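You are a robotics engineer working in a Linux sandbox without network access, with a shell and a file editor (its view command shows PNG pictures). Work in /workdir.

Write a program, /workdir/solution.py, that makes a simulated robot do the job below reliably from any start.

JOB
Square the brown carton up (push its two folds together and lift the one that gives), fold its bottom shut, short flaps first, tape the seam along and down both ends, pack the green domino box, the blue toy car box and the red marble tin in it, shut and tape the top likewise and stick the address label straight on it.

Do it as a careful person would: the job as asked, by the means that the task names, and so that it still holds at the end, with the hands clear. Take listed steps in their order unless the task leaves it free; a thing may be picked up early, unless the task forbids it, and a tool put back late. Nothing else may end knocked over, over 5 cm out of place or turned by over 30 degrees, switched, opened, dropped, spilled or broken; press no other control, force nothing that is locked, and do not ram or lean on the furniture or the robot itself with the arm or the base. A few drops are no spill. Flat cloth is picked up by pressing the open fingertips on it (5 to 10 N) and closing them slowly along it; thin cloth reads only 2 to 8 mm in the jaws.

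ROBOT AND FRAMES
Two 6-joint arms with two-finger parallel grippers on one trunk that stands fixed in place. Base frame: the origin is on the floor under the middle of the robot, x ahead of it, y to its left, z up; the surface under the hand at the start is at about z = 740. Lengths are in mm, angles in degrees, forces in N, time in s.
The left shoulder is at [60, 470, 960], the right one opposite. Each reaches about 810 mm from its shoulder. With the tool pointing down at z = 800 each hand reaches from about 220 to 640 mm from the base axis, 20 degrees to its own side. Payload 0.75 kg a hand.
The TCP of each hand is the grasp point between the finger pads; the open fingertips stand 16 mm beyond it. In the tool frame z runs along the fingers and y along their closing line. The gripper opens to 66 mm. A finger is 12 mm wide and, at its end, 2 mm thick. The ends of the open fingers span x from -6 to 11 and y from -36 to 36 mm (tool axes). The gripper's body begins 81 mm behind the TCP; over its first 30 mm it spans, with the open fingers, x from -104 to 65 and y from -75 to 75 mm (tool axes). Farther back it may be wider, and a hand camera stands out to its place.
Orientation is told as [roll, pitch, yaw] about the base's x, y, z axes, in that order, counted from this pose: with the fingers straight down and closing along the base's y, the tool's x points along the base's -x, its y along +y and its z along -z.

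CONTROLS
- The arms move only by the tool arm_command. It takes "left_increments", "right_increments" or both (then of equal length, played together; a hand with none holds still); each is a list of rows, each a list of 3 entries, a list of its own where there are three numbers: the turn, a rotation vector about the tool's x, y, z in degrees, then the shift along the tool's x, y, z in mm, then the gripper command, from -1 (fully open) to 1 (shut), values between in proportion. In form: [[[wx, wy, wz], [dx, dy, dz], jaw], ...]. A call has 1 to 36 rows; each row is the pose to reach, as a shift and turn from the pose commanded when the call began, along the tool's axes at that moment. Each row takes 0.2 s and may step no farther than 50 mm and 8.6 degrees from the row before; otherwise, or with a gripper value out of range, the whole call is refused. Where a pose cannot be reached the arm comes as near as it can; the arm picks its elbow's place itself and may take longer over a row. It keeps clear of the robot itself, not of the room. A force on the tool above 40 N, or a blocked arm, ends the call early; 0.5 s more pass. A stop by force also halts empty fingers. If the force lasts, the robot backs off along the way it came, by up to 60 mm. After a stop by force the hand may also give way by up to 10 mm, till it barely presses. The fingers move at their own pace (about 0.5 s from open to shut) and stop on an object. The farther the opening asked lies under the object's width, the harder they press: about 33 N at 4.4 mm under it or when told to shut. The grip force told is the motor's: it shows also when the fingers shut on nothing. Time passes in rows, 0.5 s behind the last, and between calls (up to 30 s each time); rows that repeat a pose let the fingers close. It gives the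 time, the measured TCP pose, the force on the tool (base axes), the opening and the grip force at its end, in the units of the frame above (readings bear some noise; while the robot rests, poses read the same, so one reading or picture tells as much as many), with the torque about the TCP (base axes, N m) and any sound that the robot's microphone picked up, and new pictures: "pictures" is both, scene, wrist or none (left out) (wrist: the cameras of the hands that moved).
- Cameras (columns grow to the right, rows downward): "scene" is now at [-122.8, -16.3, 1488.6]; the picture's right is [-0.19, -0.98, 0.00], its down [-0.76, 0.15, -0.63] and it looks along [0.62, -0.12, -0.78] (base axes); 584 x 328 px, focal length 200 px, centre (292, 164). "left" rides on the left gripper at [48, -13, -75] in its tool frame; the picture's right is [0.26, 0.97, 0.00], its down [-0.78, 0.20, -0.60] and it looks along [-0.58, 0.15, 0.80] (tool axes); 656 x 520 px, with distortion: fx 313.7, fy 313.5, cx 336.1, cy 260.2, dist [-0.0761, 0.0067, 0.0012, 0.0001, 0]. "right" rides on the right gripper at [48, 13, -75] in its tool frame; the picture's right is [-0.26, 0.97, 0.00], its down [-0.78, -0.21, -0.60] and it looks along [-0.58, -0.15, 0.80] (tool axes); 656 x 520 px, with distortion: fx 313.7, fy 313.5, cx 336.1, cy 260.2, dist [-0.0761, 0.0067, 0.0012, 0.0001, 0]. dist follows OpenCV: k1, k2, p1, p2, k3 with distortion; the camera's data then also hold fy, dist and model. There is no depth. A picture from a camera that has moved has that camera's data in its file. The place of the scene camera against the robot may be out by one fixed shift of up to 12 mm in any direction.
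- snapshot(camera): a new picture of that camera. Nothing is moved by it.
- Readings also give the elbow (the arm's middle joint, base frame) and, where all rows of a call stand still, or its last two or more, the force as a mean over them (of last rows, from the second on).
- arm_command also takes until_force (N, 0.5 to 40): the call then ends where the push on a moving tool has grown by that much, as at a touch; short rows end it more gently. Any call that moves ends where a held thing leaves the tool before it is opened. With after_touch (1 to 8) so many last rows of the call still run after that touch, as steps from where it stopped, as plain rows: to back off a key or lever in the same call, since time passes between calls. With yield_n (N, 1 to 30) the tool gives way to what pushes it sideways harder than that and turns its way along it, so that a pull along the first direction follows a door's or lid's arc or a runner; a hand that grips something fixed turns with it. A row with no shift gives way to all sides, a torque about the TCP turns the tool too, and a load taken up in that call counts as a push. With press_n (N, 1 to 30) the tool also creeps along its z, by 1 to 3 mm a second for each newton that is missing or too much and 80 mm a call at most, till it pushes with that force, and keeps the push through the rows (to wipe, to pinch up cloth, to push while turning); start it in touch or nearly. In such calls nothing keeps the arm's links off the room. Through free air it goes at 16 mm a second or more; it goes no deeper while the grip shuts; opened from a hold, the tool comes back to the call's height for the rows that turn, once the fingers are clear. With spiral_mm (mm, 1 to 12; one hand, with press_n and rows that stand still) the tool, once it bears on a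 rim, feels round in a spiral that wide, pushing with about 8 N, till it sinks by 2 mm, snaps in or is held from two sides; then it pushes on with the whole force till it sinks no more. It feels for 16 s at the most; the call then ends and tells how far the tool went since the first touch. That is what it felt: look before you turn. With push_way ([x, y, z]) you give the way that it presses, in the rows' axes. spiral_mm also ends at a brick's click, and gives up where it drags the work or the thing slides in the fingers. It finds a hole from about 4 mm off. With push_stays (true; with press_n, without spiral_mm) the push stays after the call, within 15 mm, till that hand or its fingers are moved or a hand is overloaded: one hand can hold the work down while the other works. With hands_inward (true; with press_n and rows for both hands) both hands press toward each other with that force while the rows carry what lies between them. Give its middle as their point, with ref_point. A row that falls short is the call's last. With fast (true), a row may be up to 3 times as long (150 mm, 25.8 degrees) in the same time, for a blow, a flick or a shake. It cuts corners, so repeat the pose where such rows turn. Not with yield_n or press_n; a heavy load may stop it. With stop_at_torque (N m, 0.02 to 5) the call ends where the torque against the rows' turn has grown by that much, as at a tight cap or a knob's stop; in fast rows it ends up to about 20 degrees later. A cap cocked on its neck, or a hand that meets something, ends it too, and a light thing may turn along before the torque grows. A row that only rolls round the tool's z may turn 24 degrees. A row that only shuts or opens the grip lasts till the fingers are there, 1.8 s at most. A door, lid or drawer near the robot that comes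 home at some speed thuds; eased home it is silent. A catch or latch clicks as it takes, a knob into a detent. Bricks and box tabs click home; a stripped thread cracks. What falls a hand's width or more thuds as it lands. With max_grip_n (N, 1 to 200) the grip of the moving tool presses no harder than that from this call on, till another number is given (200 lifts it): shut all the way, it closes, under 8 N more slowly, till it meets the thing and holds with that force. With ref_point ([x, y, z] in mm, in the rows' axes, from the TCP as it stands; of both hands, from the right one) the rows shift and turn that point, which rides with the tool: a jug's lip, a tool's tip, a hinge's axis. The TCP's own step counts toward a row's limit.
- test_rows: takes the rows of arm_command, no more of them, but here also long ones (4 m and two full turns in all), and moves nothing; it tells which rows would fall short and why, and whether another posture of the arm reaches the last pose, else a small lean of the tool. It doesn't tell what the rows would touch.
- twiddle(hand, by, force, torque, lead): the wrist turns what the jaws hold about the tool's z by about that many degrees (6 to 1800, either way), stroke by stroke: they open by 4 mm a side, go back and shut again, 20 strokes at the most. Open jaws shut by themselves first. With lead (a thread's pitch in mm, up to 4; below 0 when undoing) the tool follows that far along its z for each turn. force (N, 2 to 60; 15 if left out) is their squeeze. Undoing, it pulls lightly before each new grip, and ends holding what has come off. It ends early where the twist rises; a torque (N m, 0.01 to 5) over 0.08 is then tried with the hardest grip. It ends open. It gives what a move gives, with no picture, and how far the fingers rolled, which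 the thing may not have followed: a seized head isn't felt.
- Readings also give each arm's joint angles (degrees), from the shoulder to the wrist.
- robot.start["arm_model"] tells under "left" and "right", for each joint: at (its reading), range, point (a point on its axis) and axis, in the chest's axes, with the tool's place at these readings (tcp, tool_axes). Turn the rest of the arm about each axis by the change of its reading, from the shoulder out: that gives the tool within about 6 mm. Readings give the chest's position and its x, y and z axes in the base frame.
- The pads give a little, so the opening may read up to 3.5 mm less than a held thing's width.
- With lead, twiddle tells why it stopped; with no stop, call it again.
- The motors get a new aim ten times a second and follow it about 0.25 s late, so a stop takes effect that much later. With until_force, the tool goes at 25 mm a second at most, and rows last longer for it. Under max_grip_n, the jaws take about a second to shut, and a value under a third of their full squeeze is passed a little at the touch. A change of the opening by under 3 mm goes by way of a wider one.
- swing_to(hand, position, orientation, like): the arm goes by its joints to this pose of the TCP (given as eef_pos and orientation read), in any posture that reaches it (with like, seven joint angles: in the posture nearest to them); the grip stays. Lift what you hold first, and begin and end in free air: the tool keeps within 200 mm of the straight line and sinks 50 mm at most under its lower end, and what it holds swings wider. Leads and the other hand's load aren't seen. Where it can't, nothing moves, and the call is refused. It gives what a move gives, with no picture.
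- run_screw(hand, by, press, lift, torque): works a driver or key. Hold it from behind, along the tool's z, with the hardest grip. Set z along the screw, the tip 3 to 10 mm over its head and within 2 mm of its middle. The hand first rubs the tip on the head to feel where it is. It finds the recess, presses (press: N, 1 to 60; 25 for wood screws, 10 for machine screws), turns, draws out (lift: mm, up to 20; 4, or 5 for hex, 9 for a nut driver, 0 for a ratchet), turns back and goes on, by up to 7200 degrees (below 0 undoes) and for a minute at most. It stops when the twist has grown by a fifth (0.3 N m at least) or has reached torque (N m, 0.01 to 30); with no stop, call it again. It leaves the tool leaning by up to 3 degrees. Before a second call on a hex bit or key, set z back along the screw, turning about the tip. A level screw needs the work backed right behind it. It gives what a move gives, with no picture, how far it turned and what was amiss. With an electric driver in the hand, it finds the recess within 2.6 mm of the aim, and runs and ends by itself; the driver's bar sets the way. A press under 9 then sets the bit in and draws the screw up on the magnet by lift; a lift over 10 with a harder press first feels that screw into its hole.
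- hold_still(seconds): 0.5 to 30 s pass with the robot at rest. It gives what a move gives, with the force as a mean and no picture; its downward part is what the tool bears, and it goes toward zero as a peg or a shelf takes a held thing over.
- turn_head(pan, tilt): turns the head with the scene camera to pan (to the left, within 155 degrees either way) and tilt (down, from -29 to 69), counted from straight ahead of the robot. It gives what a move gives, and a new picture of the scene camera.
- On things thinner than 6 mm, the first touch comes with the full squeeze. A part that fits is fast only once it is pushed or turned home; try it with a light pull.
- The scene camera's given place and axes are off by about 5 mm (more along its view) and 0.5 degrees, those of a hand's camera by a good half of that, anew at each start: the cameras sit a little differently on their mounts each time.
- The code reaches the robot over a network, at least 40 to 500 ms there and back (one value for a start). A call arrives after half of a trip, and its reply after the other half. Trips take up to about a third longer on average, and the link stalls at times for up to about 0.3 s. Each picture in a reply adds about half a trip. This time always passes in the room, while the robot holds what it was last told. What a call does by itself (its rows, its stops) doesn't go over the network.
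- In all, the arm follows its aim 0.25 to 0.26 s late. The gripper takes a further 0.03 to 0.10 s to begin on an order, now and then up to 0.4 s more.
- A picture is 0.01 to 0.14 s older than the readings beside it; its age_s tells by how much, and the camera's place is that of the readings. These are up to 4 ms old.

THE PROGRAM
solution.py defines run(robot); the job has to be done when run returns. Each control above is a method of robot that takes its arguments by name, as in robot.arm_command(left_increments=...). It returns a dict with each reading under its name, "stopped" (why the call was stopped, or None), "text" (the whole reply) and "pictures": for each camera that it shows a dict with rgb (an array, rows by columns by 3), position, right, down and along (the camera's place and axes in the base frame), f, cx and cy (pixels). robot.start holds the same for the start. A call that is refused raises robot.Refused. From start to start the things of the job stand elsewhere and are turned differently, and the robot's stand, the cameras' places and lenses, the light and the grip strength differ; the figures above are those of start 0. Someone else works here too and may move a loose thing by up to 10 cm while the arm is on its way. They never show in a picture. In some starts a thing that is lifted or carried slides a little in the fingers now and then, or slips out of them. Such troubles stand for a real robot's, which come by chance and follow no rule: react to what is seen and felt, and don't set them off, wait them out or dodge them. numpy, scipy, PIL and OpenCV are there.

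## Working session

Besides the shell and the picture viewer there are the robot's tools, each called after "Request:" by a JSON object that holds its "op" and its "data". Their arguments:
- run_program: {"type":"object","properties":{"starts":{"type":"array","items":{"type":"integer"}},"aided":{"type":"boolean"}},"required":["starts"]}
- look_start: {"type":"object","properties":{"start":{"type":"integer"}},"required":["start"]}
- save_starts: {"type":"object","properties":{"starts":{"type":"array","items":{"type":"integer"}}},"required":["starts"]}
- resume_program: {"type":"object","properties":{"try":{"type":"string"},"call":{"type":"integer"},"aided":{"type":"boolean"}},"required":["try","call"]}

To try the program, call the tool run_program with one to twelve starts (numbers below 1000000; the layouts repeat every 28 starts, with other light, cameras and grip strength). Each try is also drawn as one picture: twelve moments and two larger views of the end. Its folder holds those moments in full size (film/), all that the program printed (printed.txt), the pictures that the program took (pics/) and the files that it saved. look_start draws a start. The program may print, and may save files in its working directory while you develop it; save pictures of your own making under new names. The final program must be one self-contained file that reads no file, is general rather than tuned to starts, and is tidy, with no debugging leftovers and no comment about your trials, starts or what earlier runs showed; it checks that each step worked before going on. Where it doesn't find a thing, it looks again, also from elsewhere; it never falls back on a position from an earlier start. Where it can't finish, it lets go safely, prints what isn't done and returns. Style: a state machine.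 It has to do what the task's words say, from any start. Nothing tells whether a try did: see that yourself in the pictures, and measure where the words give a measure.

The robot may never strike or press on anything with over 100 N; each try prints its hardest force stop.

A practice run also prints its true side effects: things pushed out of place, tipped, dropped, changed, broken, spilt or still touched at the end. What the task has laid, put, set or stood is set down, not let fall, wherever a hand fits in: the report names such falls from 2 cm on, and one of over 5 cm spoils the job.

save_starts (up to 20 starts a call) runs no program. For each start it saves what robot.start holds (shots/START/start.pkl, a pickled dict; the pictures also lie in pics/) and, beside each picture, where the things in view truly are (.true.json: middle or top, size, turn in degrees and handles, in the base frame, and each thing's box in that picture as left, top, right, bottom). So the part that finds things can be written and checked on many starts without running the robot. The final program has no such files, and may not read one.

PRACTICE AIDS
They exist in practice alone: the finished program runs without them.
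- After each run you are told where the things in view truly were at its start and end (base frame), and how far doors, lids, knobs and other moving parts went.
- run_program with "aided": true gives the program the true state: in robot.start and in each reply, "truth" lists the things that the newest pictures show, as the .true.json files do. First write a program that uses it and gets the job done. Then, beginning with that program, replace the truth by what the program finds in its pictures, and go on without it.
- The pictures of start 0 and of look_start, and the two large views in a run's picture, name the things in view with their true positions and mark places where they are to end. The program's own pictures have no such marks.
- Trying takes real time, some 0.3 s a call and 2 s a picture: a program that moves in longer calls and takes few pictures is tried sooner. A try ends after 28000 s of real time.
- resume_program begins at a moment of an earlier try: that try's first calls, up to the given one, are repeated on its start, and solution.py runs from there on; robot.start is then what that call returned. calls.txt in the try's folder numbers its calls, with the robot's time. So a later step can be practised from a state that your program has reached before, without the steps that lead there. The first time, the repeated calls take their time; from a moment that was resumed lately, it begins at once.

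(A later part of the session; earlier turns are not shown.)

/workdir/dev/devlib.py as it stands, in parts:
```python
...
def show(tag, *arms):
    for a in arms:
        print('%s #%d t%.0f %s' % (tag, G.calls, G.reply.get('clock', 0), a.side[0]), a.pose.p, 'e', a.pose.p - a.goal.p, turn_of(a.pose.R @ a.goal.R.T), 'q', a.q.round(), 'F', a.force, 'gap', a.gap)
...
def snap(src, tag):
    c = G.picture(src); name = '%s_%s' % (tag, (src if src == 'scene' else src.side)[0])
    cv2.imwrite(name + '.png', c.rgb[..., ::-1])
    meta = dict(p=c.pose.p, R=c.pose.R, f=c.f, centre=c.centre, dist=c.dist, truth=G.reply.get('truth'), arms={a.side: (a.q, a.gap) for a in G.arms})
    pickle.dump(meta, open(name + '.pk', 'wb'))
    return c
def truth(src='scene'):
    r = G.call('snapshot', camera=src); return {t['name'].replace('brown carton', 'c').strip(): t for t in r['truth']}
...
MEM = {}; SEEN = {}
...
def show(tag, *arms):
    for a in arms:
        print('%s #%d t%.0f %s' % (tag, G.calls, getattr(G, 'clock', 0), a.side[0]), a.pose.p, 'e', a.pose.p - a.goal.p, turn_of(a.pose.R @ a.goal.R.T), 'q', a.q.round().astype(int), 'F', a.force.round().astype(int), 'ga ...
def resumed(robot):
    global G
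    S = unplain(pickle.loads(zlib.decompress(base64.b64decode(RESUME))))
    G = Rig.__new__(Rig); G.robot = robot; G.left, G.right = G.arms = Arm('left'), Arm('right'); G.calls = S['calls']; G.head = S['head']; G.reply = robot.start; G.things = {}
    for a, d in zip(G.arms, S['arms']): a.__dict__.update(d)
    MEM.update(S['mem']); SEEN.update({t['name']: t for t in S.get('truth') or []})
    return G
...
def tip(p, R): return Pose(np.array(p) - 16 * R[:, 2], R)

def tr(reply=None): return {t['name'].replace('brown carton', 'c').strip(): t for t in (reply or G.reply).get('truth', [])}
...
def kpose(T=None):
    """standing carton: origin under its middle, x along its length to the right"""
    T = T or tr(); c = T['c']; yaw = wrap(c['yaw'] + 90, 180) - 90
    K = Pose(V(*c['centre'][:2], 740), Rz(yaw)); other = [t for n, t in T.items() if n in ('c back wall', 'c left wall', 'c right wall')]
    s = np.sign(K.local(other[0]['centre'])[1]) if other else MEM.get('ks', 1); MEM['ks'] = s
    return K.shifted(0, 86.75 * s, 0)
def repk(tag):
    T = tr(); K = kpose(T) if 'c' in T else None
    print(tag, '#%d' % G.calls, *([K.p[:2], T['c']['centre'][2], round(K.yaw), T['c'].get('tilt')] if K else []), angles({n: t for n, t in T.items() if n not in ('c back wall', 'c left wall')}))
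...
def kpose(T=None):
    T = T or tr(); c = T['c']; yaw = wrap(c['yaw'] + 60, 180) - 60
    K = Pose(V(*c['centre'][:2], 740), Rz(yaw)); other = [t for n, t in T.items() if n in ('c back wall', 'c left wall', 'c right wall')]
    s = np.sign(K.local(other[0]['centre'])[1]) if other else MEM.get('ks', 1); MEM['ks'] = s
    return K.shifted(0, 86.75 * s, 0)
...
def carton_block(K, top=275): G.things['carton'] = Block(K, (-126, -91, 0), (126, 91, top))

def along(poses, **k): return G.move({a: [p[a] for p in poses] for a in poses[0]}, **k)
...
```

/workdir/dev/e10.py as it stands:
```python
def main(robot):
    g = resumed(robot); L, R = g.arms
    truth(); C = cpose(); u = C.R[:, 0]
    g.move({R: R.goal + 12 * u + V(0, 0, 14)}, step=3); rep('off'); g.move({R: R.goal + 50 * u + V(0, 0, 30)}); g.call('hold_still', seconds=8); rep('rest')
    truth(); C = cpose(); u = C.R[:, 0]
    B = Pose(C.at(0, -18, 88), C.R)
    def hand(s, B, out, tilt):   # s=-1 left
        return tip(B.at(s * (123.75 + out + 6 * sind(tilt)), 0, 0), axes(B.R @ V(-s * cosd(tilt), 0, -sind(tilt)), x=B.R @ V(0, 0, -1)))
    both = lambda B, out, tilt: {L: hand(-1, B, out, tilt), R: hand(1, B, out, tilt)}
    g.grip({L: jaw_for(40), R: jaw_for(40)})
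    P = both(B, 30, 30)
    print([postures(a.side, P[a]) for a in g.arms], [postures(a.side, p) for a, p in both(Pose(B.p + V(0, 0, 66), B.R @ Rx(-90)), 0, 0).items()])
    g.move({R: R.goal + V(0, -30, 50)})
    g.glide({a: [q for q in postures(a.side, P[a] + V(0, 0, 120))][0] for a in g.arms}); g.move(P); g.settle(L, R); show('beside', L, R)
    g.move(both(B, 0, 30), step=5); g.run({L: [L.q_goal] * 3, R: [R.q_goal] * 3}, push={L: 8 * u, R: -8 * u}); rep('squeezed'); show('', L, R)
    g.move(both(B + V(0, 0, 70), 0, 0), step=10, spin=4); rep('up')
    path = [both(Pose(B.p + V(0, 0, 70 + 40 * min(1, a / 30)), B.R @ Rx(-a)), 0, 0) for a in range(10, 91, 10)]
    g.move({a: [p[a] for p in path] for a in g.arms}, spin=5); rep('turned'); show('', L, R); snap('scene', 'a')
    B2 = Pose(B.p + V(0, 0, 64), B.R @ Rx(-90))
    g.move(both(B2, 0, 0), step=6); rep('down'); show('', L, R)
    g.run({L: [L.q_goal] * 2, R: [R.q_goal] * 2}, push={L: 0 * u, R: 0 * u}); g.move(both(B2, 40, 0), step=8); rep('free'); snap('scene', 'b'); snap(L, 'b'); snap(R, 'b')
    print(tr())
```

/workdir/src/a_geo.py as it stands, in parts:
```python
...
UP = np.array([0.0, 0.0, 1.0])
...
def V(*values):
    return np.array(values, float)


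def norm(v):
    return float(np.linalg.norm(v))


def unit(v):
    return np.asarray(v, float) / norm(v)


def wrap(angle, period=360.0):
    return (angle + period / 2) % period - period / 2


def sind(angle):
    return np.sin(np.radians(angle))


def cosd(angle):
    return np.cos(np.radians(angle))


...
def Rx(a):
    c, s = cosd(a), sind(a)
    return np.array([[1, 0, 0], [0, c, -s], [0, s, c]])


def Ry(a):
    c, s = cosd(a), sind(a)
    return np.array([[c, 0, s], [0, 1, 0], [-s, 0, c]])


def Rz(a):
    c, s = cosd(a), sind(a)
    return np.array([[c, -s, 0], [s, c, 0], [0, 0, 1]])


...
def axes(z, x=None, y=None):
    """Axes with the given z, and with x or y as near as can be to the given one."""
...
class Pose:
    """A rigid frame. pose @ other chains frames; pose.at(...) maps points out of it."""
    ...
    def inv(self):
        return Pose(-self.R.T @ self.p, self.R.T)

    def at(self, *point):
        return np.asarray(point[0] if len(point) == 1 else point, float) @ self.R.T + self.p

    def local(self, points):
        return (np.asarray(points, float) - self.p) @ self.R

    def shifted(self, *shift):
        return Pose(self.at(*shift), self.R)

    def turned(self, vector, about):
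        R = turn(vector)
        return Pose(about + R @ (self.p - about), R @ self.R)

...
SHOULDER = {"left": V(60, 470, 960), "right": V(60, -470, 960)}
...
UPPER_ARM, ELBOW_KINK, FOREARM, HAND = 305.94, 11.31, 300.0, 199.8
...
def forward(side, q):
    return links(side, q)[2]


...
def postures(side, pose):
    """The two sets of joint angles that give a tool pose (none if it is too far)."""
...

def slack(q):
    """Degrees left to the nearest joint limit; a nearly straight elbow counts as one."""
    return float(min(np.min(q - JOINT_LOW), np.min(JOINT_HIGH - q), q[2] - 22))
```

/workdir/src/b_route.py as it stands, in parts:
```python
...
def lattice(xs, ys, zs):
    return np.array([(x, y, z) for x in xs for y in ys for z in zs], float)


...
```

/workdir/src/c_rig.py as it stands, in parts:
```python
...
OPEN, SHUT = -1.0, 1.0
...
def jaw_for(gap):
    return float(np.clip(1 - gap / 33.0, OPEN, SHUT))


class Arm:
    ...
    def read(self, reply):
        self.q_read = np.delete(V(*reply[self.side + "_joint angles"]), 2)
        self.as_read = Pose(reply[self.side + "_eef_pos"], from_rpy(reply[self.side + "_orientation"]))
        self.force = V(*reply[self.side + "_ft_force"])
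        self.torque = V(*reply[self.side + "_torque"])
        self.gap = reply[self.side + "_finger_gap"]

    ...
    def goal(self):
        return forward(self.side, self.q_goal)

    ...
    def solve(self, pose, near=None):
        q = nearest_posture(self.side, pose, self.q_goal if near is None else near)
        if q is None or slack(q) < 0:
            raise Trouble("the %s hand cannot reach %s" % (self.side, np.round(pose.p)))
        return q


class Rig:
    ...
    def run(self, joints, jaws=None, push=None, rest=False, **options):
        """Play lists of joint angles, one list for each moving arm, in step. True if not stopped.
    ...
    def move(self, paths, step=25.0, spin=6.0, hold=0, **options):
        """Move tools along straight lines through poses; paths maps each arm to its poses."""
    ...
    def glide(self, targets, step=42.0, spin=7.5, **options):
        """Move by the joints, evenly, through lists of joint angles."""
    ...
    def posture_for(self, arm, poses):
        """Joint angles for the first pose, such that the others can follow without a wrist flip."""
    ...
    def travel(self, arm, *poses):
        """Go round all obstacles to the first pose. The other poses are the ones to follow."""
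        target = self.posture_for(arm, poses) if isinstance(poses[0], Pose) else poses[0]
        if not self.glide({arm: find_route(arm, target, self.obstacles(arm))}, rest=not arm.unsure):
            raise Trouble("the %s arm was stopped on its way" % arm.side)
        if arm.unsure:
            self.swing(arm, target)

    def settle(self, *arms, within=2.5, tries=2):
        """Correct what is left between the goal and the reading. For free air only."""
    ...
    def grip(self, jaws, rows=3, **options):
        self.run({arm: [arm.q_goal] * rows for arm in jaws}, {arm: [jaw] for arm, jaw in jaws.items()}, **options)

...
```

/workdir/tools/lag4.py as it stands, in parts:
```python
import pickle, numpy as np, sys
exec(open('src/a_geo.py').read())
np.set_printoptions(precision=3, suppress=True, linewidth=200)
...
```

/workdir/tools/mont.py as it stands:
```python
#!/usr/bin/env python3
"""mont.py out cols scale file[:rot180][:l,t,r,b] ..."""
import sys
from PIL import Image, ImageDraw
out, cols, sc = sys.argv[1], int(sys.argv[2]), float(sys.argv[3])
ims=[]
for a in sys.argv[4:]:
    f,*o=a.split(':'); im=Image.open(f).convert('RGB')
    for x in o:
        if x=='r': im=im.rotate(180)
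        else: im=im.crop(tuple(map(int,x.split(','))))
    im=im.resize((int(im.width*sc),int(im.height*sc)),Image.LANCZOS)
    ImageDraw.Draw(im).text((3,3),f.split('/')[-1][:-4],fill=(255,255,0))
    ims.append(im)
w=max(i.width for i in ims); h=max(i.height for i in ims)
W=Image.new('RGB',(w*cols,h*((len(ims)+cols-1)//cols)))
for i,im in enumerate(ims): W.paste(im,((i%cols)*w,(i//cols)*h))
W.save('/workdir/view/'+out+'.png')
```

```bash
cd /workdir && cat > dev/e30.py <<'E'
def main(robot):
    g = resumed(robot); L, R = g.arms
    g.move({R: R.goal + 60 * UP}); 
    K = Pose((368.2, -65.2, 740), Rz(-33)); carton_block(K, 195)
    B = K.shifted(0, 0, 137)
    K2 = Pose((380, -70, 740), Rz(-35)); mid = Pose(K2.p + 200 * UP, K2.R)
    for sense, roll in ((1, 15), (1, -15), (-1, 15), (-1, -15)):
        def hand(s, B, out, tilt):
            Rt = B.R @ Ry(roll * (s < 0)) @ axes(V(0, -s * cosd(tilt), -sind(tilt)), x=UP)
            return tip(B.at(0, s * (88.5 + out + 6 * sind(abs(tilt))), 0), Rt)
        two = lambda B, out, tilt: {L: hand(1, B, out, tilt), R: hand(-1, B, out, tilt)}
        path = [two(B, 30, 20), two(B, 0, 20), two(mid, 0, 0)] + [two(Pose(mid.p, mid.R @ Ry(sense * a)), 0, 0) for a in range(30, 181, 30)] + [two(Pose(K2.p + 52 * UP, K2.R @ Ry(180)), 0, -30)]
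        for a in (R,):
            try:
                q = g.posture_for(a, [p[a] for p in path]); qs = [q]
                for p in path[1:]: qs.append(a.solve(p[a], qs[-1]))
                print('D', sense, roll, a.side, [x.round().astype(int).tolist() for x in (qs[0], qs[2], qs[-2], qs[-1])])
            except Trouble as e: print('D', sense, roll, e, [x.round().astype(int).tolist() for x in postures(a.side, path[0][a]) + postures(a.side, path[2][a]) + postures(a.side, path[-1][a])])
E
tools/mk e30.py 048 193 && tools/dry
```

```text
048_start7
built 20:11:15
D 1 15 right [[40, 12, 154, -25, -58, -158], [46, 16, 151, -9, -77, -163], [46, 16, 151, -9, -77, 17], [40, 29, 143, -25, -54, 21]]
D 1 -15 the right hand cannot reach [ 293. -178.  882.] [[51, 12, 156, 179, 58, -16], [51, 12, 156, -1, -58, 164], [46, 16, 151, 171, 77, -13], [46, 16, 151, -9, -77, 167], [54, 29, 144, -172, 54, 162
D -1 15 right [[40, 12, 154, 155, 58, 22], [46, 16, 151, 171, 77, 17], [46, 16, 151, 171, 77, -163], [40, 29, 143, 155, 54, -159]]
D -1 -15 right [[51, 12, 156, -1, -58, 164], [46, 16, 151, -9, -77, 167], [46, 16, 151, -9, -77, -13], [54, 29, 144, 8, -54, -18]]
dry {'right': {'slack': 8, 'q5': 117}} calls 194
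```

```bash
cd /workdir && cat > dev/e30.py <<'E'
def main(robot):
    g = resumed(robot); L, R = g.arms
    g.move({R: R.goal + 60 * UP}); 
    K = Pose((368.2, -65.2, 740), Rz(-33)); carton_block(K, 195)
    B = K.shifted(0, 0, 137)
    K2 = Pose((378, -55, 740), Rz(-35)); mid = Pose(K2.p + 205 * UP, K2.R)
    def hand(s, B, out, tilt):
        Rt = B.R @ Ry(15 * (s < 0)) @ axes(V(0, -s * cosd(tilt), -sind(tilt)), x=UP)
        return tip(B.at(0, s * (88.5 + out + 6 * sind(abs(tilt))), 0), Rt)
    two = lambda B, out, tilt: {L: hand(1, B, out, tilt), R: hand(-1, B, out, tilt)}
    end = Pose(K2.p + 52 * UP, K2.R @ Ry(180))
    turn_ = [two(Pose(mid.p, mid.R @ Ry(a)), 0, 0) for a in range(0, 181, 10)]
    path = [two(B, 30, 20), two(B, 0, 20)] + turn_ + [two(end, 0, -30)]
    g.grip({L: jaw_for(44), R: jaw_for(44)})
    for a in (R, L): g.travel(a, *[p[a] for p in path])
    g.settle(L, R); show('beside', L, R)
    g.move(path[1], step=6); w = K.R[:, 1]
    g.run({L: [L.q_goal] * 3, R: [R.q_goal] * 3}, push={L: -8 * w, R: 8 * w}); repk('squeezed'); show('', L, R)
    along([two(B + 20 * UP, 0, 15)], step=6); along(turn_[:1]); repk('up'); along(turn_[1:10]); snap('scene', 'half'); print(tr()['c']); along(turn_[10:]); print(tr()['c']); show('turned', L, R)
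    along([two(end + 15 * UP, 0, -30)]); along([two(end - 3 * UP, 0, -30)], step=5); print(tr()['c']); show('down', L, R)
    g.run({L: [L.q_goal] * 2, R: [R.q_goal] * 2}, push={L: 0 * w, R: 0 * w}); g.move(two(end, 40, -30), step=10); truth(); repk('free'); snap('scene', 'free'); print(tr()['c'])
E
tools/mk e30.py 048 193 && tools/dry
```

```text
048_start7
built 20:11:42
   !! right call 195 stand 9 low 829
   !! right call 195 [ 35.   9. 112. -11.   1. -77.]
   !! right call 196 stand 0 low 802
   !! left call 197 [ 23.  18.  78. -10.  -1. -83.]
   !! right call 198 stand 0 low 802
   !! right call 199 stand 0 low 802
   !! right call 200 stand 0 low 804
   !! right call 201 stand 3 low 816
   !! right call 202 stand 0 low 830
   !! right call 205 stand 6 low 790
   !! right call 206 stand 7 low 772
   !! right call 207 stand 7 low 772
   !! right call 208 stand 0 low 773
dry {'right': {'slack': 8, 'q5': 1}, 'left': {'slack': 5, 'q5': 1}} calls 211
```

```bash
cd /workdir && python3 - <<'E'
s=open('dev/e30.py').read()
s=s.replace("mid = Pose(K2.p + 205 * UP, K2.R)","mid = Pose(K2.p + 215 * UP, Rz(-22))").replace("mid.R @ Ry(a)","mid.R @ Ry(-a)").replace(", 30, 20), two(B, 0, 20)",", 30, 38), two(B, 0, 38)").replace("-30)","-36)").replace("two(B + 20 * UP, 0, 15)","two(B + 30 * UP, 0, 30)")
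open('dev/e30.py','w').write(s)
E
tools/mk e30.py 048 193 && tools/dry
```

```text
048_start7
built 20:12:00
   !! right call 205 stand 12 low 801
   !! right call 206 stand 11 low 783
   !! right call 207 stand 11 low 783
   !! right call 208 stand 0 low 784
dry {'right': {'slack': 7, 'q5': 27}, 'left': {'slack': 8, 'q5': 46}} calls 211
```

```bash
cd /workdir && sed -i 's/g.move(two(end, 40, -36), step=10)/along([two(end + 8 * UP, 12, -36), two(end + 70 * UP, 35, -36)], step=10)/' dev/e30.py && tools/mk e30.py 048 193 && tools/dry
```

```text
048_start7
built 20:12:09
   !! right call 205 stand 12 low 801
   !! right call 206 stand 11 low 783
   !! right call 207 stand 11 low 783
   !! right call 208 stand 4 low 789
dry {'right': {'slack': 7, 'q5': 27}, 'left': {'slack': 8, 'q5': 46}} calls 211
```

Request:
{"op": "resume_program", "data": {"try": "048_start7", "call": 193, "aided": true}}

```text
start 7: the program ran to its end; ended at 451 s after 20 calls; force stops 0; side effects: none; picture: runs/050_start7/film.png
truly, at the start (base frame, mm): brown carton middle [426.0, -65.0, 742.0], turned -90.0 degrees; green domino box middle [370.0, 183.0, 758.0], turned 28.0 degrees; brown carton inside top [381.0, -65.0, 828.0], turned -90.0 degrees; blue toy car box middle [471.0, 357.0, 760.0], turned -71.0 degrees; red marble tin middle [294.0, -446.0, 766.0], turned -81.0 degrees; address label middle [579.0, 170.0, 815.0], turned -119.0 degrees; brown carton front bottom flap middle [332.0, -65.0, 742.0], turned to 0.0 degrees (shut 90.0, open 0.0); brown carton left bottom flap middle [336.0, -29.0, 749.0], turned to 0.0 degrees (shut 90.0, open 0.0); brown carton back bottom flap middle [332.0, -234.0, 752.0], turned to 0.0 degrees (shut 90.0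, open 0.0); brown carton left wall middle [426.0, -30.0, 749.0], turned to 2.0 degrees (shut 90.0, open 0.0); brown carton back wall middle [425.0, -235.0, 752.0], turned to 178.0 degrees (shut 90.0, open 0.0); brown carton front top flap middle [520.0, -65.0, 742.0], turned to 0.0 degrees (shut 90.0, open 0.0); brown carton left top flap middle [516.0, -30.0, 749.0], turned to 0.0 degrees (shut 90.0, open 0.0); brown carton back top flap middle [519.0, -235.0, 752.0], turned to 0.0 degrees (shut 90.0, open 0.0); label feeder middle [607.0, 154.0, 777.0], turned -119.0 degrees; red tape gun middle [521.0, -446.0, 769.0], turned -10.0 degrees
truly, at the end (base frame, mm): brown carton middle [330.0, -126.0, 792.0], turned 144.0 degrees; green domino box middle [370.0, 183.0, 758.0], turned 28.0 degrees; brown carton inside top [381.0, -56.0, 748.0], turned 144.0 degrees; blue toy car box middle [471.0, 357.0, 760.0], turned -71.0 degrees; red marble tin middle [294.0, -446.0, 766.0], turned -81.0 degrees; address label middle [579.0, 170.0, 815.0], turned -119.0 degrees; brown carton back top flap middle [435.0, 11.0, 886.0], turned to 1.4 degrees (shut 90.0, open 0.0); brown carton front top flap middle [330.0, -127.0, 886.0], turned to -0.4 degrees (shut 90.0, open 0.0); brown carton back wall middle [436.0, 12.0, 792.0], turned to 88.5 degrees (shut 90.0, open 0.0); brown carton front bottom flap middle [356.0, -91.0, 742.0], turned to 90.2 degrees (shut 90.0, open 0.0); brown carton back bottom flap middle [411.0, -23.0, 742.0], turned to 90.2 degrees (shut 90.0, open 0.0); brown carton right top flap middle [284.0, 14.0, 882.0], turned to -0.0 degrees (shut 90.0, open 0.0); brown carton left top flap middle [482.0, -128.0, 882.0], turned to 0.3 degrees (shut 90.0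, open 0.0); brown carton right wall middle [284.0, 14.0, 792.0], turned to 91.5 degrees (shut 90.0, open 0.0); label feeder middle [607.0, 154.0, 777.0], turned -119.0 degrees; brown carton left wall middle [482.0, -129.0, 792.0], turned to 91.5 degrees (shut 90.0, open 0.0)
truly, parts that move: brown carton front bottom flap turns from 90 (shut) to 0 (open) degrees: 0 at the start, 0 to 90.3 on the way, 90.2 at the end; brown carton left bottom flap turns from 90 (shut) to 0 (open) degrees: 0 at the start, 0 to 91.1 on the way, 90 at the end; brown carton back bottom flap turns from 90 (shut) to 0 (open) degrees: 0 at the start, 0 to 90.3 on the way, 90.2 at the end; brown carton left wall turns from 90 (shut) to 0 (open) degrees: 2 at the start, 2 to 91.5 on the way, 91.5 at the end; brown carton back wall turns from 90 (shut) to 0 (open) degrees: 178 at the start, 88.5 to 178 on the way, 88.5 at the end; brown carton front top flap turns from 90 (shut) to 0 (open) degrees: 0 at the start, -0.4 to 1.8 on the way, -0.4 at the end; brown carton left top flap turns from 90 (shut) to 0 (open) degrees: 0 at the start, 0 to 0.3 on the way, 0.3 at the end; brown carton back top flap turns from 90 (shut) to 0 (open) degrees: 0 at the start, -0.2 to 1.4 on the way, 1.4 at the end
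```

```bash
cd /workdir && tools/last 200
```

```text
20:14:11
/workdir/runs/050_start7
beside #200 t425 l [440.9  48.5 885.6] e [-0.7  0.7 -1.2] [ 0.1 -0.2 -0.1] q [32 49 60 53 79 73] F [ 7 -3  0] gap 43.8
beside #200 t425 r [ 296.6 -179.4  886.8] e [-0.3  0.2  0.3] [ 0.1 -0.  -0. ] q [ 38   1 146 124  29  52] F [0 0 0] gap 43.7
squeezed #202 [370.5 -64.1] 876.0 -34 90 bb=90 bt=1 fb=90 lb=90
 #202 t428 l [429.6  26.5 887.2] e [4.3 3.8 0.4] [-0.1 -0.7  0.2] q [34 49 60 54 77 75] F [ 2 15  2] gap 44.2
 #202 t428 r [ 314.  -155.5  885.6] e [ 0.8 -1.  -0.9] [-0.4 -0.1 -0.2] q [ 41   5 141 124  26  54] F [-12 -15   5] gap 43.7
up #204 [378.5 -54.6] 955.0 -22 91 bb=90 bt=1 fb=90 lb=90
{'name': 'brown carton', 'centre': [347.0, -134.0, 953.0], 'size': [240.0, 101.0, 4.0], 'yaw': -29.0, 'tilt': 90, 'foot_top_z': [831.0, 1074.0]}
{'name': 'brown carton', 'centre': [350.0, -134.0, 952.0], 'size': [240.0, 101.0, 4.0], 'yaw': 158.0, 'tilt': 89, 'foot_top_z': [898.0, 1007.0]}
turned #207 t442 l [418.4  45.2 955.4] e [1.3 3.3 0.4] [0.1 0.7 0.3] q [  29   44   82   94   84 -126] F [ 8 10 -4] gap 44.5
turned #207 t442 r [ 341.9 -152.5  954. ] e [ 3.  -0.6 -1. ] [ 0.2  0.4 -0.3] q [  33   15  144  143   73 -152] F [ -7 -10   1] gap 44.0
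{'name': 'brown carton', 'centre': [330.0, -126.0, 792.0], 'size': [240.0, 101.0, 4.0], 'yaw': 144.0, 'tilt': 90, 'foot_top_z': [742.0, 843.0]}
down #209 t446 l [438.2  30.2 803.3] e [-0.  -0.8  4.9] [-0.2 -0.5 -0.5] q [  33   61   54   56   77 -113] F [-1 13  7] gap 44.2
down #209 t446 r [ 320.6 -141.3  802.9] e [0.8 1.1 4.8] [ 0.6 -0.4  0.2] q [  43   26  139  151   43 -153] F [-14 -16  15] gap 43.7
free #212 [381.  -55.8] 792.0 -36 90 bb=90 bt=1 fb=90 rw=92
{'name': 'brown carton', 'centre': [330.0, -126.0, 792.0], 'size': [240.0, 101.0, 4.0], 'yaw': 144.0, 'tilt': 90, 'foot_top_z': [742.0, 843.0]}
```

```bash
cd /workdir && cat > dev/e31.py <<'E'
def main(robot):
    g = resumed(robot); L, R = g.arms
    T = truth(); K = kpose(); MEM['K'] = K; u, w = K.R[:, 0], K.R[:, 1]; carton_block(K, 195)
    g.move({L: L.goal + 110 * UP, R: R.goal + 110 * UP})
    def where(n):
        t = tr().get(n); print('   ', n, '#%d' % g.calls, *([K.local(t['centre']), round(wrap(t['yaw'] - K.yaw, 180)), t['tilt']] if t else []), end=' '); repk('')
    def pick(arm, name, size, lean, off=0, yaw=None):
        t = SEEN[name]; yaw = wrap(t['yaw'] + 35, 180) - 35 if yaw is None else yaw
        I = Pose(V(*t['centre'][:2], 740 + size[2]), Rz(yaw))
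        hold = tip(V(off, 0, -16), axes(V(-sind(lean), 0, -cosd(lean)), x=V(-1, 0, 0)))
        P = I @ hold
        g.grip({arm: OPEN}); g.travel(arm, P + 70 * UP, P); g.settle(arm); f0 = arm.force; g.move({arm: P}, step=12); g.settle(arm); g.grip({arm: SHUT}); print(name, arm.gap)
        hold = I.inv() @ arm.pose
        arm.load = hold.local(lattice((-size[0] / 2, size[0] / 2), (-size[1] / 2, size[1] / 2), (0, -size[2])))
        g.move({arm: P + 70 * UP}, step=15, rest=True); show('lifted', arm); print('    before', f0)
        return hold
    def let_go(arm, width):
        g.grip({arm: jaw_for(min(width + 10, 66))}); arm.load = np.zeros((0, 3))
    g.glide({R: V(20, 0, 90, 0, 85, 20)})
    hold = pick(L, 'green domino box', (140, 50, 36), 0)
    at = lambda z, t=25, ww=-37: K @ Pose((-40, ww, z), Rx(-t)) @ hold
    g.travel(L, at(260), at(52)); g.settle(L); snap('scene', 'dom0'); g.move({L: at(60)}, step=15); where('green domino box'); g.move({L: at(50)}, step=4); where('green domino box'); show('down', L)
    let_go(L, 50); where('green domino box'); g.move({L: [L.goal.shifted(0, 0, -25), at(230)]}, step=15); truth(); where('green domino box')
    g.glide({L: V(20, 0, 90, 0, 85, 20)}); snap('scene', 'dom1')
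    K = kpose(); hold = pick(R, 'red marble tin', (56, 56, 52), 22, yaw=-20)
    at = lambda z: K @ Pose((-80, 14, z), Rx(6)) @ hold
    g.travel(R, at(270), at(60)); g.settle(R); g.move({R: at(70)}, step=15); where('red marble tin'); g.move({R: at(60)}, step=4); where('red marble tin'); show('down', R)
    let_go(R, 56); g.move({R: at(240)}, step=15); truth(); where('red marble tin')
    g.glide({R: V(20, 0, 90, 0, 85, 20)}); snap('scene', 'tin1')
    K = kpose(); hold = pick(L, 'blue toy car box', (110, 45, 40), -8, off=-15)
    at = lambda z, uu=15: K @ Pose((uu, 3, z)) @ hold
    g.travel(L, at(260), at(50)); g.settle(L); g.move({L: at(58)}, step=15); where('blue toy car box'); g.move({L: [at(51), at(51, -12)]}, step=4); g.move({L: at(46, -12)}, step=4); where('blue toy car box'); show('down', L)
    let_go(L, 45); g.move({L: at(230, -12)}, step=15); snap(L, 'car1')
    for n in ('green domino box', 'red marble tin', 'blue toy car box'): where(n)
    g.glide({L: V(20, 0, 90, 0, 85, 20)}); snap('scene', 'car1')
E
tools/mk e31.py 050 213 && tools/dry
```

```text
050_start7
built 20:14:26
    before [0. 0. 0.]
Traceback (most recent call last):
  File "solution.py", line 660, in dev_run
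    try: main(robot)
         ~~~~^^^^^^^
  File "solution.py", line 720, in main
    g.travel(L, at(260), at(52)); g.settle(L); snap('scene', 'dom0'); g.move({L: at(60)}, step=15); where('green domino box'); g.move({L: at(50)}, step=4); where('green domino box'); show('down', L)
    ~~~~~~~~^^^^^^^^^^^^^^^^^^^^
  File "solution.py", line 503, in travel
    target = self.posture_for(arm, poses) if isinstance(poses[0], Pose) else poses[0]
             ~~~~~~~~~~~~~~~~^^^^^^^^^^^^
  File "solution.py", line 498, in posture_for
    raise Trouble("the %s hand cannot reach %s" % (arm.side, np.round(poses[0].p)))
Trouble: the left hand cannot reach [ 327.  -62. 1000.]
dry {'left': {'slack': 17, 'q5': 46}, 'right': {'slack': 38, 'q5': 20}} calls 221
```

```bash
cd /workdir && python3 - <<'E'
s=open('src/a_geo.py').read()
s=s.replace('''def slack(q):''','''def within_reach(side, pose, reach=588.0):
    """The pose, leant about the fingertips toward the shoulder as far as the reach demands."""
    tips = pose.at(0, 0, 16)
    for _ in range(40):
        wrist = pose.at(0, 0, -HAND)
        if norm(wrist - SHOULDER[side]) <= reach:
            break
        pose = pose.turned(unit(np.cross(wrist - tips, SHOULDER[side] - tips)), tips)
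    return pose


def slack(q):''')
open('src/a_geo.py','w').write(s)
s=open('dev/e31.py').read()
s=s.replace("(140, 50, 36), 0)","(140, 50, 36), -15, off=18)").replace("(110, 45, 40), -8, off=-15)","(110, 45, 40), -22, off=5)").replace("(56, 56, 52), 22,","(56, 56, 52), 22,")
s=s.replace("V(-sind(lean), 0, -cosd(lean))","V(-sind(lean), 0, -cosd(lean))")
s=s.replace("g.travel(L, at(260), at(52))","g.travel(L, within_reach('left', at(260)), at(52))").replace("g.travel(L, at(260), at(50))","g.travel(L, within_reach('left', at(260)), at(50))")
s=s.replace("g.move({L: at(60)}","g.move({L: [at(150), at(60)]}").replace("g.move({L: at(58)}","g.move({L: [at(150), at(58)]}").replace("at(230)]","at(150), within_reach('left', at(230))]").replace("g.move({L: at(230, -12)}","g.move({L: [at(150, -12), within_reach('left', at(230, -12))]}")
open('dev/e31.py','w').write(s)
s=open('tools/dry').read()
s=s.replace("forward(arm.side, q).at(BODY)","forward(arm.side, q).at(np.vstack([BODY, arm.load]))").replace("P[:, 2].min() < 752","P[:, 2].min() < 738")
open('tools/dry','w').write(s)
E
tools/mk e31.py 050 213 && tools/dry
```

```text
050_start7
built 20:14:54

dry {'left': {'slack': 15, 'q5': 36}, 'right': {'slack': 25, 'q5': 20}} calls 257
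```

Request:
{"op": "resume_program", "data": {"try": "050_start7", "call": 213, "aided": true}}

```text
start 7: the program ran to its end; ended at 574 s after 51 calls; force stops 1, the hardest at 47 N; side effects: none; picture: runs/051_start7/film.png
truly, at the start (base frame, mm): brown carton middle [426.0, -65.0, 742.0], turned -90.0 degrees; green domino box middle [370.0, 183.0, 758.0], turned 28.0 degrees; brown carton inside top [381.0, -65.0, 828.0], turned -90.0 degrees; blue toy car box middle [471.0, 357.0, 760.0], turned -71.0 degrees; red marble tin middle [294.0, -446.0, 766.0], turned -81.0 degrees; address label middle [579.0, 170.0, 815.0], turned -119.0 degrees; brown carton front bottom flap middle [332.0, -65.0, 742.0], turned to 0.0 degrees (shut 90.0, open 0.0); brown carton left bottom flap middle [336.0, -29.0, 749.0], turned to 0.0 degrees (shut 90.0, open 0.0); brown carton back bottom flap middle [332.0, -234.0, 752.0], turned to 0.0 degrees (shut 90.0, open 0.0); brown carton left wall middle [426.0, -30.0, 749.0], turned to 2.0 degrees (shut 90.0, open 0.0); brown carton back wall middle [425.0, -235.0, 752.0], turned to 178.0 degrees (shut 90.0, open 0.0); brown carton front top flap middle [520.0, -65.0, 742.0], turned to 0.0 degrees (shut 90.0, open 0.0); brown carton left top flap middle [516.0, -30.0, 749.0], turned to 0.0 degrees (shut 90.0, open 0.0); brown carton back top flap middle [519.0, -235.0, 752.0], turned to 0.0 degrees (shut 90.0, open 0.0); label feeder middle [607.0, 154.0, 777.0], turned -119.0 degrees; red tape gun middle [521.0, -446.0, 769.0], turned -10.0 degrees
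truly, at the end (base frame, mm): brown carton middle [321.0, -125.0, 792.0], turned 144.0 degrees; green domino box middle [306.0, -74.0, 765.0], turned -41.0 degrees; brown carton inside top [372.0, -55.0, 748.0], turned 144.0 degrees; blue toy car box middle [375.0, -49.0, 767.0], turned -36.0 degrees; red marble tin middle [320.0, -412.0, 766.0], turned -73.0 degrees; address label middle [579.0, 170.0, 815.0], turned -119.0 degrees; brown carton left top flap middle [472.0, -128.0, 882.0], turned to 0.3 degrees (shut 90.0, open 0.0); brown carton front top flap middle [321.0, -125.0, 886.0], turned to -0.3 degrees (shut 90.0, open 0.0); red tape gun middle [522.0, -447.0, 769.0], turned -10.0 degrees; brown carton left wall middle [473.0, -128.0, 792.0], turned to 91.5 degrees (shut 90.0, open 0.0); brown carton back top flap middle [427.0, 12.0, 886.0], turned to 1.4 degrees (shut 90.0, open 0.0); label feeder middle [607.0, 154.0, 777.0], turned -119.0 degrees; brown carton right top flap middle [276.0, 16.0, 882.0], turned to -0.0 degrees (shut 90.0, open 0.0); brown carton left bottom flap middle [438.0, -102.0, 746.0], turned to 89.8 degrees (shut 90.0, open 0.0); brown carton front bottom flap middle [346.0, -90.0, 742.0], turned to 90.1 degrees (shut 90.0, open 0.0); brown carton back wall middle [427.0, 12.0, 792.0], turned to 88.5 degrees (shut 90.0, open 0.0)
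truly, parts that move: brown carton front bottom flap turns from 90 (shut) to 0 (open) degrees: 0 at the start, 0 to 90.2 on the way, 90.1 at the end; brown carton left bottom flap turns from 90 (shut) to 0 (open) degrees: 0 at the start, 0 to 90.9 on the way, 89.8 at the end; brown carton back bottom flap turns from 90 (shut) to 0 (open) degrees: 0 at the start, 0 to 90.3 on the way, 90.1 at the end; brown carton left wall turns from 90 (shut) to 0 (open) degrees: 2 at the start, 2 to 91.5 on the way, 91.5 at the end; brown carton back wall turns from 90 (shut) to 0 (open) degrees: 178 at the start, 88.5 to 178 on the way, 88.5 at the end; brown carton front top flap turns from 90 (shut) to 0 (open) degrees: 0 at the start, -0.3 to 1.1 on the way, -0.3 at the end; brown carton left top flap turns from 90 (shut) to 0 (open) degrees: 0 at the start, 0 to 0.3 on the way, 0.3 at the end; brown carton back top flap turns from 90 (shut) to 0 (open) degrees: 0 at the start, 0 to 1.8 on the way, 1.4 at the end
```

```bash
cd /workdir && tools/last 200; python3 tools/mont.py a 3 1.3 L/dom0_s.png:150,40,450,260 L/dom1_s.png:150,40,450,260 L/tin1_s.png:150,40,450,260 L/car1_s.png:150,40,450,260 L/car1_l.png:170,40,500,260
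```

```text
20:17:36
/workdir/runs/051_start7
green domino box 49.7
lifted #221 t474 l [381.6 189.  842.5] e [-0.7 -0.5 -3. ] [ 0.1  0.2 -0. ] q [ 48  23 104 -19  51  87] F [ 3 -3 -2] gap 49.7
    before [-0.7  1.2 -1. ]
    green domino box #226 [-43.4 -44.1  37. ] -1 25  #226 [382.  -56.8] 792.0 -36 90 bb=90 bt=1 fb=90 lb=90 rw=92
    green domino box #227 [-41.2 -43.7  34. ] 0 25  #227 [382.  -56.8] 792.0 -36 90 bb=90 bt=1 fb=90 lb=90 rw=92
down #227 t490 l [337.1 -70.3 789.6] e [-1.7  0.1  1.4] [-0.1  0.  -0. ] q [57 49 71 27 39  7] F [0 2 7] gap 49.7
    green domino box #228 [-41.2 -48.7  25. ] 1 0  #228 [382.  -56.8] 792.0 -36 90 bb=90 bt=1 fb=90 lb=90 rw=92
    green domino box #230 [-41.2 -48.7  25. ] 1 0  #230 [382.  -56.8] 792.0 -36 90 bb=90 bt=1 fb=90 lb=90 rw=92
  #235 stopped in row 6 (right hand): the force on the tool passed its limit at 47 N (the readings are from after the stop); the commanded pose is now the measured one
red marble tin 0.0
lifted #237 t512 r [ 301.7 -448.4  867. ] e [ 2.  -0.4  6.2] [-0.4 -1.3 -0.6] q [ -1   5 127   8  68  16] F [-3  0  0] gap 0.0
    before [ 0.1 -1.2 -1. ]
    red marble tin #240 [ 158.6 -323.8   26. ] -37 0  #240 [382.  -56.8] 792.0 -36 90 bb=90 bt=1 fb=90 lb=90 rw=92
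    red marble tin #241 [ 158.6 -323.8   26. ] -37 0  #241 [382.  -56.8] 792.0 -36 90 bb=90 bt=1 fb=90 lb=90 rw=92
down #241 t523 r [328.2  -2.8 814.2] e [-1.2  0.9 -1.5] [0.  0.  0.2] q [52 43 74 26 59 72] F [1 1 2] gap 0.0
    red marble tin #244 [ 158.6 -323.8   26. ] -37 0  #244 [382.  -56.8] 792.0 -36 90 bb=90 bt=1 fb=90 lb=90 rw=92
blue toy car box 43.2
lifted #254 t548 l [469.2 357.9 839.7] e [-1.5  0.  -9.1] [ 0.6  1.  -0.1] q [  6  21 110  28  45 -84] F [ 0  0 -1] gap 43.2
    before [-1.  -0.4 -1.4]
    blue toy car box #257 [14.7  1.8 36. ] -1 0  #257 [382.  -56.8] 792.0 -36 90 bb=90 bt=1 fb=90 lb=90 rw=92
    blue toy car box #259 [-11.1   1.6  27. ] 0 0  #259 [372.  -54.8] 792.0 -36 90 bb=90 bt=1 fb=90 lb=90 rw=92
down #259 t563 l [373.2 -48.7 784.9] e [-0.  -2.1  2.1] [-0.3 -0.1 -0.5] q [ 62  50  66 -13  44  33] F [-2  6 13] gap 43.2
    green domino box #262 [-51.4 -58.6  25. ] -5 0  #262 [372.  -54.8] 792.0 -36 90 bb=90 bt=1 fb=90 rb=90 rw=92
    red marble tin #262 [ 158.6 -323.8   26. ] -37 0  #262 [372.  -54.8] 792.0 -36 90 bb=90 bt=1 fb=90 rb=90 rw=92
    blue toy car box #262 [-10.3   2.2  27. ] 0 0  #262 [372.  -54.8] 792.0 -36 90 bb=90 bt=1 fb=90 rb=90 rw=92
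```

View /workdir/view/a.png

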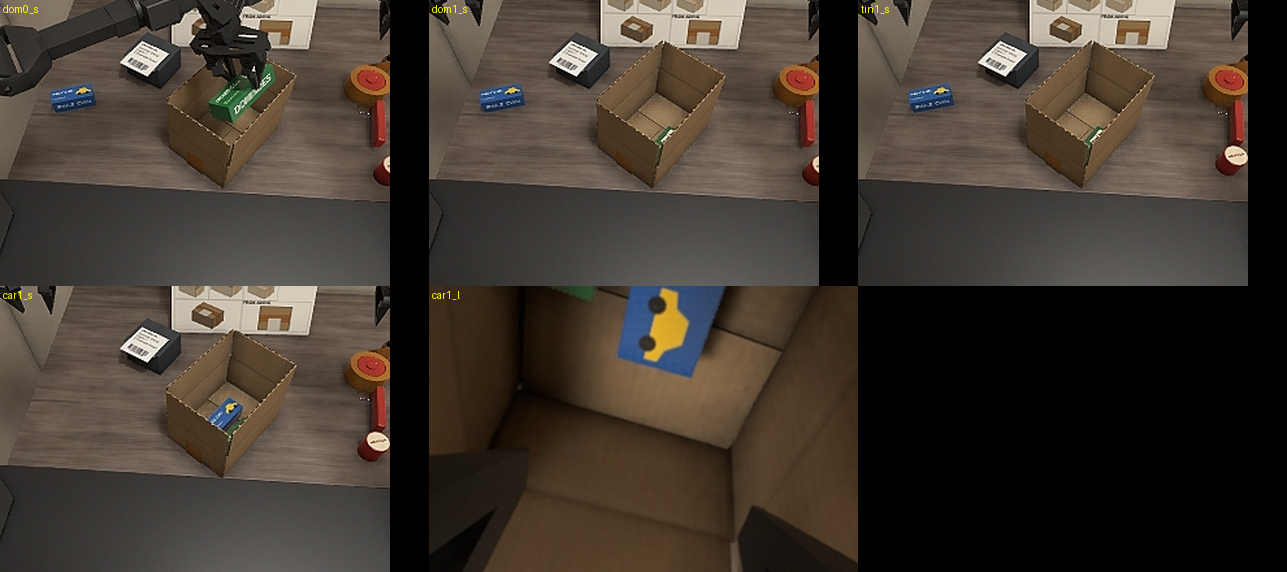

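```bash
cd /workdir && grep -n "23[0-5] " L/calls.txt; cat > dev/e32.py <<'E'
def main(robot):
    g = resumed(robot); L, R = g.arms
    K = Pose((382, -56.8, 740), Rz(-36)); MEM['K'] = K; u, w = K.R[:, 0], K.R[:, 1]; carton_block(K, 195)
    def where(n):
        t = tr().get(n); print('   ', n, '#%d' % g.calls, *([K.local(t['centre']), round(wrap(t['yaw'] - K.yaw, 180)), t['tilt']] if t else []), end=' '); repk('')
    def pick(arm, name, size, lean, off=0, yaw=None):
        hold = tip(V(off, 0, -16), axes(V(-sind(lean), 0, -cosd(lean)), x=V(-1, 0, 0)))
        def frame():
            t = SEEN[name]; return Pose(V(*t['centre'][:2], 740 + size[2]), Rz(wrap(t['yaw'] + 35, 180) - 35 if yaw is None else yaw))
        P = frame() @ hold
        g.grip({arm: OPEN}); g.travel(arm, P + 90 * UP, P); snap(arm, 'hover%d' % size[0]); print(name, SEEN[name]['centre'])
        I = frame(); P = I @ hold
        g.move({arm: P + 35 * UP}); g.settle(arm); g.move({arm: P}, step=12); g.settle(arm); g.grip({arm: SHUT}); print(name, arm.gap)
        hold = I.inv() @ arm.pose
        arm.load = hold.local(lattice((-size[0] / 2, size[0] / 2), (-size[1] / 2, size[1] / 2), (0, -size[2])))
        g.move({arm: P + 70 * UP}, step=15, rest=True); show('lifted', arm)
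        return hold
    def let_go(arm, width):
        g.grip({arm: jaw_for(min(width + 10, 66))}); arm.load = np.zeros((0, 3))
    hold = pick(R, 'red marble tin', (56, 56, 52), 22, yaw=-20)
    at = lambda z: K @ Pose((-80, 14, z), Rx(6)) @ hold
    g.travel(R, at(270), at(60)); g.settle(R); g.move({R: at(70)}, step=15); where('red marble tin'); g.move({R: at(61)}, step=4); where('red marble tin'); show('down', R)
    let_go(R, 56); g.move({R: at(240)}, step=15); truth(); where('red marble tin')
    g.glide({R: V(20, 0, 90, 0, 85, 20)})
    K = kpose(); hold = pick(L, 'blue toy car box', (110, 45, 40), -20, off=10)
    at = lambda z, uu=18: K @ Pose((uu, 5, z)) @ hold
    g.travel(L, within_reach('left', at(260)), at(50)); g.settle(L); g.move({L: [at(150), at(58)]}, step=15); where('blue toy car box'); g.move({L: [at(54), at(54, -10)]}, step=4); where('blue toy car box'); g.move({L: at(48, -10)}, step=4); where('blue toy car box'); show('down', L)
    let_go(L, 45); g.move({L: [at(150, -10), within_reach('left', at(230, -10))]}, step=15); snap(L, 'car1')
    K = kpose()
    for n in ('green domino box', 'red marble tin', 'blue toy car box'): where(n)
    g.glide({L: V(20, 0, 90, 0, 85, 20)}); snap('scene', 'car1')
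E
tools/mk e32.py 051 232 && tools/dry
```

```text
230:230 496.4 s snapshot
231:231 499.9 s arm_command
232:232 500.2 s snapshot
233:233 502.1 s arm_command
234:234 505.0 s arm_command
235:235 507.6 s arm_command
051_start7
built 20:17:59

dry {'right': {'slack': 25, 'q5': 54}, 'left': {'slack': 12, 'q5': 36}} calls 262
```

Request:
{"op": "resume_program", "data": {"try": "051_start7", "call": 232, "aided": true}}

```text
start 7: the program ran to its end; ended at 581 s after 38 calls; force stops 1, the hardest at 50 N; side effects: none; picture: runs/052_start7/film.png
truly, at the start (base frame, mm): brown carton middle [426.0, -65.0, 742.0], turned -90.0 degrees; green domino box middle [370.0, 183.0, 758.0], turned 28.0 degrees; brown carton inside top [381.0, -65.0, 828.0], turned -90.0 degrees; blue toy car box middle [471.0, 357.0, 760.0], turned -71.0 degrees; red marble tin middle [294.0, -446.0, 766.0], turned -81.0 degrees; address label middle [579.0, 170.0, 815.0], turned -119.0 degrees; brown carton front bottom flap middle [332.0, -65.0, 742.0], turned to 0.0 degrees (shut 90.0, open 0.0); brown carton left bottom flap middle [336.0, -29.0, 749.0], turned to 0.0 degrees (shut 90.0, open 0.0); brown carton back bottom flap middle [332.0, -234.0, 752.0], turned to 0.0 degrees (shut 90.0, open 0.0); brown carton left wall middle [426.0, -30.0, 749.0], turned to 2.0 degrees (shut 90.0, open 0.0); brown carton back wall middle [425.0, -235.0, 752.0], turned to 178.0 degrees (shut 90.0, open 0.0); brown carton front top flap middle [520.0, -65.0, 742.0], turned to 0.0 degrees (shut 90.0, open 0.0); brown carton left top flap middle [516.0, -30.0, 749.0], turned to 0.0 degrees (shut 90.0, open 0.0); brown carton back top flap middle [519.0, -235.0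, 752.0], turned to 0.0 degrees (shut 90.0, open 0.0); label feeder middle [607.0, 154.0, 777.0], turned -119.0 degrees; red tape gun middle [521.0, -446.0, 769.0], turned -10.0 degrees
truly, at the end (base frame, mm): brown carton middle [330.0, -127.0, 792.0], turned 144.0 degrees; green domino box middle [313.0, -70.0, 765.0], turned -42.0 degrees; brown carton inside top [381.0, -57.0, 748.0], turned 144.0 degrees; blue toy car box middle [378.0, -47.0, 767.0], turned -36.0 degrees; red marble tin middle [325.0, -401.0, 766.0], turned -75.0 degrees; address label middle [579.0, 170.0, 815.0], turned -119.0 degrees; brown carton left top flap middle [481.0, -129.0, 882.0], turned to 0.3 degrees (shut 90.0, open 0.0); brown carton front top flap middle [330.0, -127.0, 886.0], turned to -0.3 degrees (shut 90.0, open 0.0); red tape gun middle [522.0, -447.0, 769.0], turned -10.0 degrees; brown carton left wall middle [482.0, -129.0, 792.0], turned to 91.5 degrees (shut 90.0, open 0.0); brown carton back top flap middle [435.0, 10.0, 886.0], turned to 1.4 degrees (shut 90.0, open 0.0); label feeder middle [607.0, 154.0, 777.0], turned -119.0 degrees; brown carton right top flap middle [284.0, 13.0, 882.0], turned to -0.0 degrees (shut 90.0, open 0.0); brown carton left bottom flap middle [447.0, -103.0, 746.0], turned to 89.8 degrees (shut 90.0, open 0.0); brown carton front bottom flap middle [355.0, -92.0, 742.0], turned to 90.1 degrees (shut 90.0, open 0.0); brown carton back wall middle [436.0, 11.0, 792.0], turned to 88.5 degrees (shut 90.0, open 0.0)
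truly, parts that move: brown carton front bottom flap turns from 90 (shut) to 0 (open) degrees: 0 at the start, 0 to 90.2 on the way, 90.1 at the end; brown carton left bottom flap turns from 90 (shut) to 0 (open) degrees: 0 at the start, 0 to 89.9 on the way, 89.8 at the end; brown carton back bottom flap turns from 90 (shut) to 0 (open) degrees: 0 at the start, 0 to 90.2 on the way, 90.1 at the end; brown carton left wall turns from 90 (shut) to 0 (open) degrees: 2 at the start, 2 to 91.5 on the way, 91.5 at the end; brown carton back wall turns from 90 (shut) to 0 (open) degrees: 178 at the start, 88.5 to 178 on the way, 88.5 at the end; brown carton front top flap turns from 90 (shut) to 0 (open) degrees: 0 at the start, -0.3 to 0 on the way, -0.3 at the end; brown carton left top flap turns from 90 (shut) to 0 (open) degrees: 0 at the start, 0 to 0.3 on the way, 0.3 at the end; brown carton back top flap turns from 90 (shut) to 0 (open) degrees: 0 at the start, 0 to 1.4 on the way, 1.4 at the end
```

```bash
cd /workdir && tools/last 200; python3 tools/mont.py a 3 .65 L/hover56_r.png L/hover110_l.png L/car1_l.png
```

```text
20:19:43
/workdir/runs/052_start7
red marble tin [294.0, -446.0, 766.0]
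  #237 stopped in row 3 (right hand): the force on the tool passed its limit at 50 N (the readings are from after the stop); the commanded pose is now the measured one
red marble tin 0.2
lifted #239 t512 r [ 301.8 -449.2  865.7] e [ 2.2 -1.1  4.8] [ 0.1 -0.4 -2.3] q [ -1   5 127   8  68  16] F [ 0  0 -1] gap 0.2
    red marble tin #243 [ 156.2 -312.    26. ] -39 0  #243 [382.  -56.8] 792.0 -36 90 bb=90 bt=1 lb=90 rw=92
    red marble tin #244 [ 156.2 -312.    26. ] -39 0  #244 [382.  -56.8] 792.0 -36 90 bb=90 bt=1 lb=90 rw=92
down #244 t525 r [329.4  -2.6 815.2] e [-1.   0.5 -0.7] [0.2 0.  0.2] q [52 43 74 26 59 72] F [2 1 2] gap 0.2
    red marble tin #247 [ 156.2 -312.    26. ] -39 0  #247 [382.  -56.8] 792.0 -36 90 bb=90 bt=1 lb=90 rw=92
blue toy car box [471.0, 357.0, 760.0]
blue toy car box 42.8
lifted #259 t554 l [473.2 354.3 841.1] e [ 0.7  1.6 -7.9] [0.2 0.5 0.3] q [  8  21 108  25  45 -80] F [ 2  0 -1] gap 42.8
    blue toy car box #263 [18.2  5.6 34. ] 0 0  #263 [382.  -56.8] 792.0 -36 90 bb=90 bt=1 lb=90 rw=92
    blue toy car box #264 [-9.6  6.4 27. ] 0 0  #264 [381.  -56.8] 792.0 -36 90 bb=90 bt=1 lb=90 rw=92
    blue toy car box #265 [-9.6  6.4 27. ] 0 0  #265 [381.  -56.8] 792.0 -36 90 bb=90 bt=1 lb=90 rw=92
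down #265 t570 l [381.  -49.2 786.4] e [-0.6 -1.4 -0.4] [ 0.   0.1 -0.3] q [ 61  52  62 -11  48  31] F [-1  4 12] gap 42.8
    green domino box #268 [-47.3 -50.6  25. ] -6 0  #268 [381.  -56.8] 792.0 -36 90 bb=90 bt=1 fb=90 rb=90 rw=92
    red marble tin #268 [ 157.  -311.4   26. ] -39 0  #268 [381.  -56.8] 792.0 -36 90 bb=90 bt=1 fb=90 rb=90 rw=92
    blue toy car box #268 [-8.2  6.2 27. ] 0 0  #268 [381.  -56.8] 792.0 -36 90 bb=90 bt=1 fb=90 rb=90 rw=92
```

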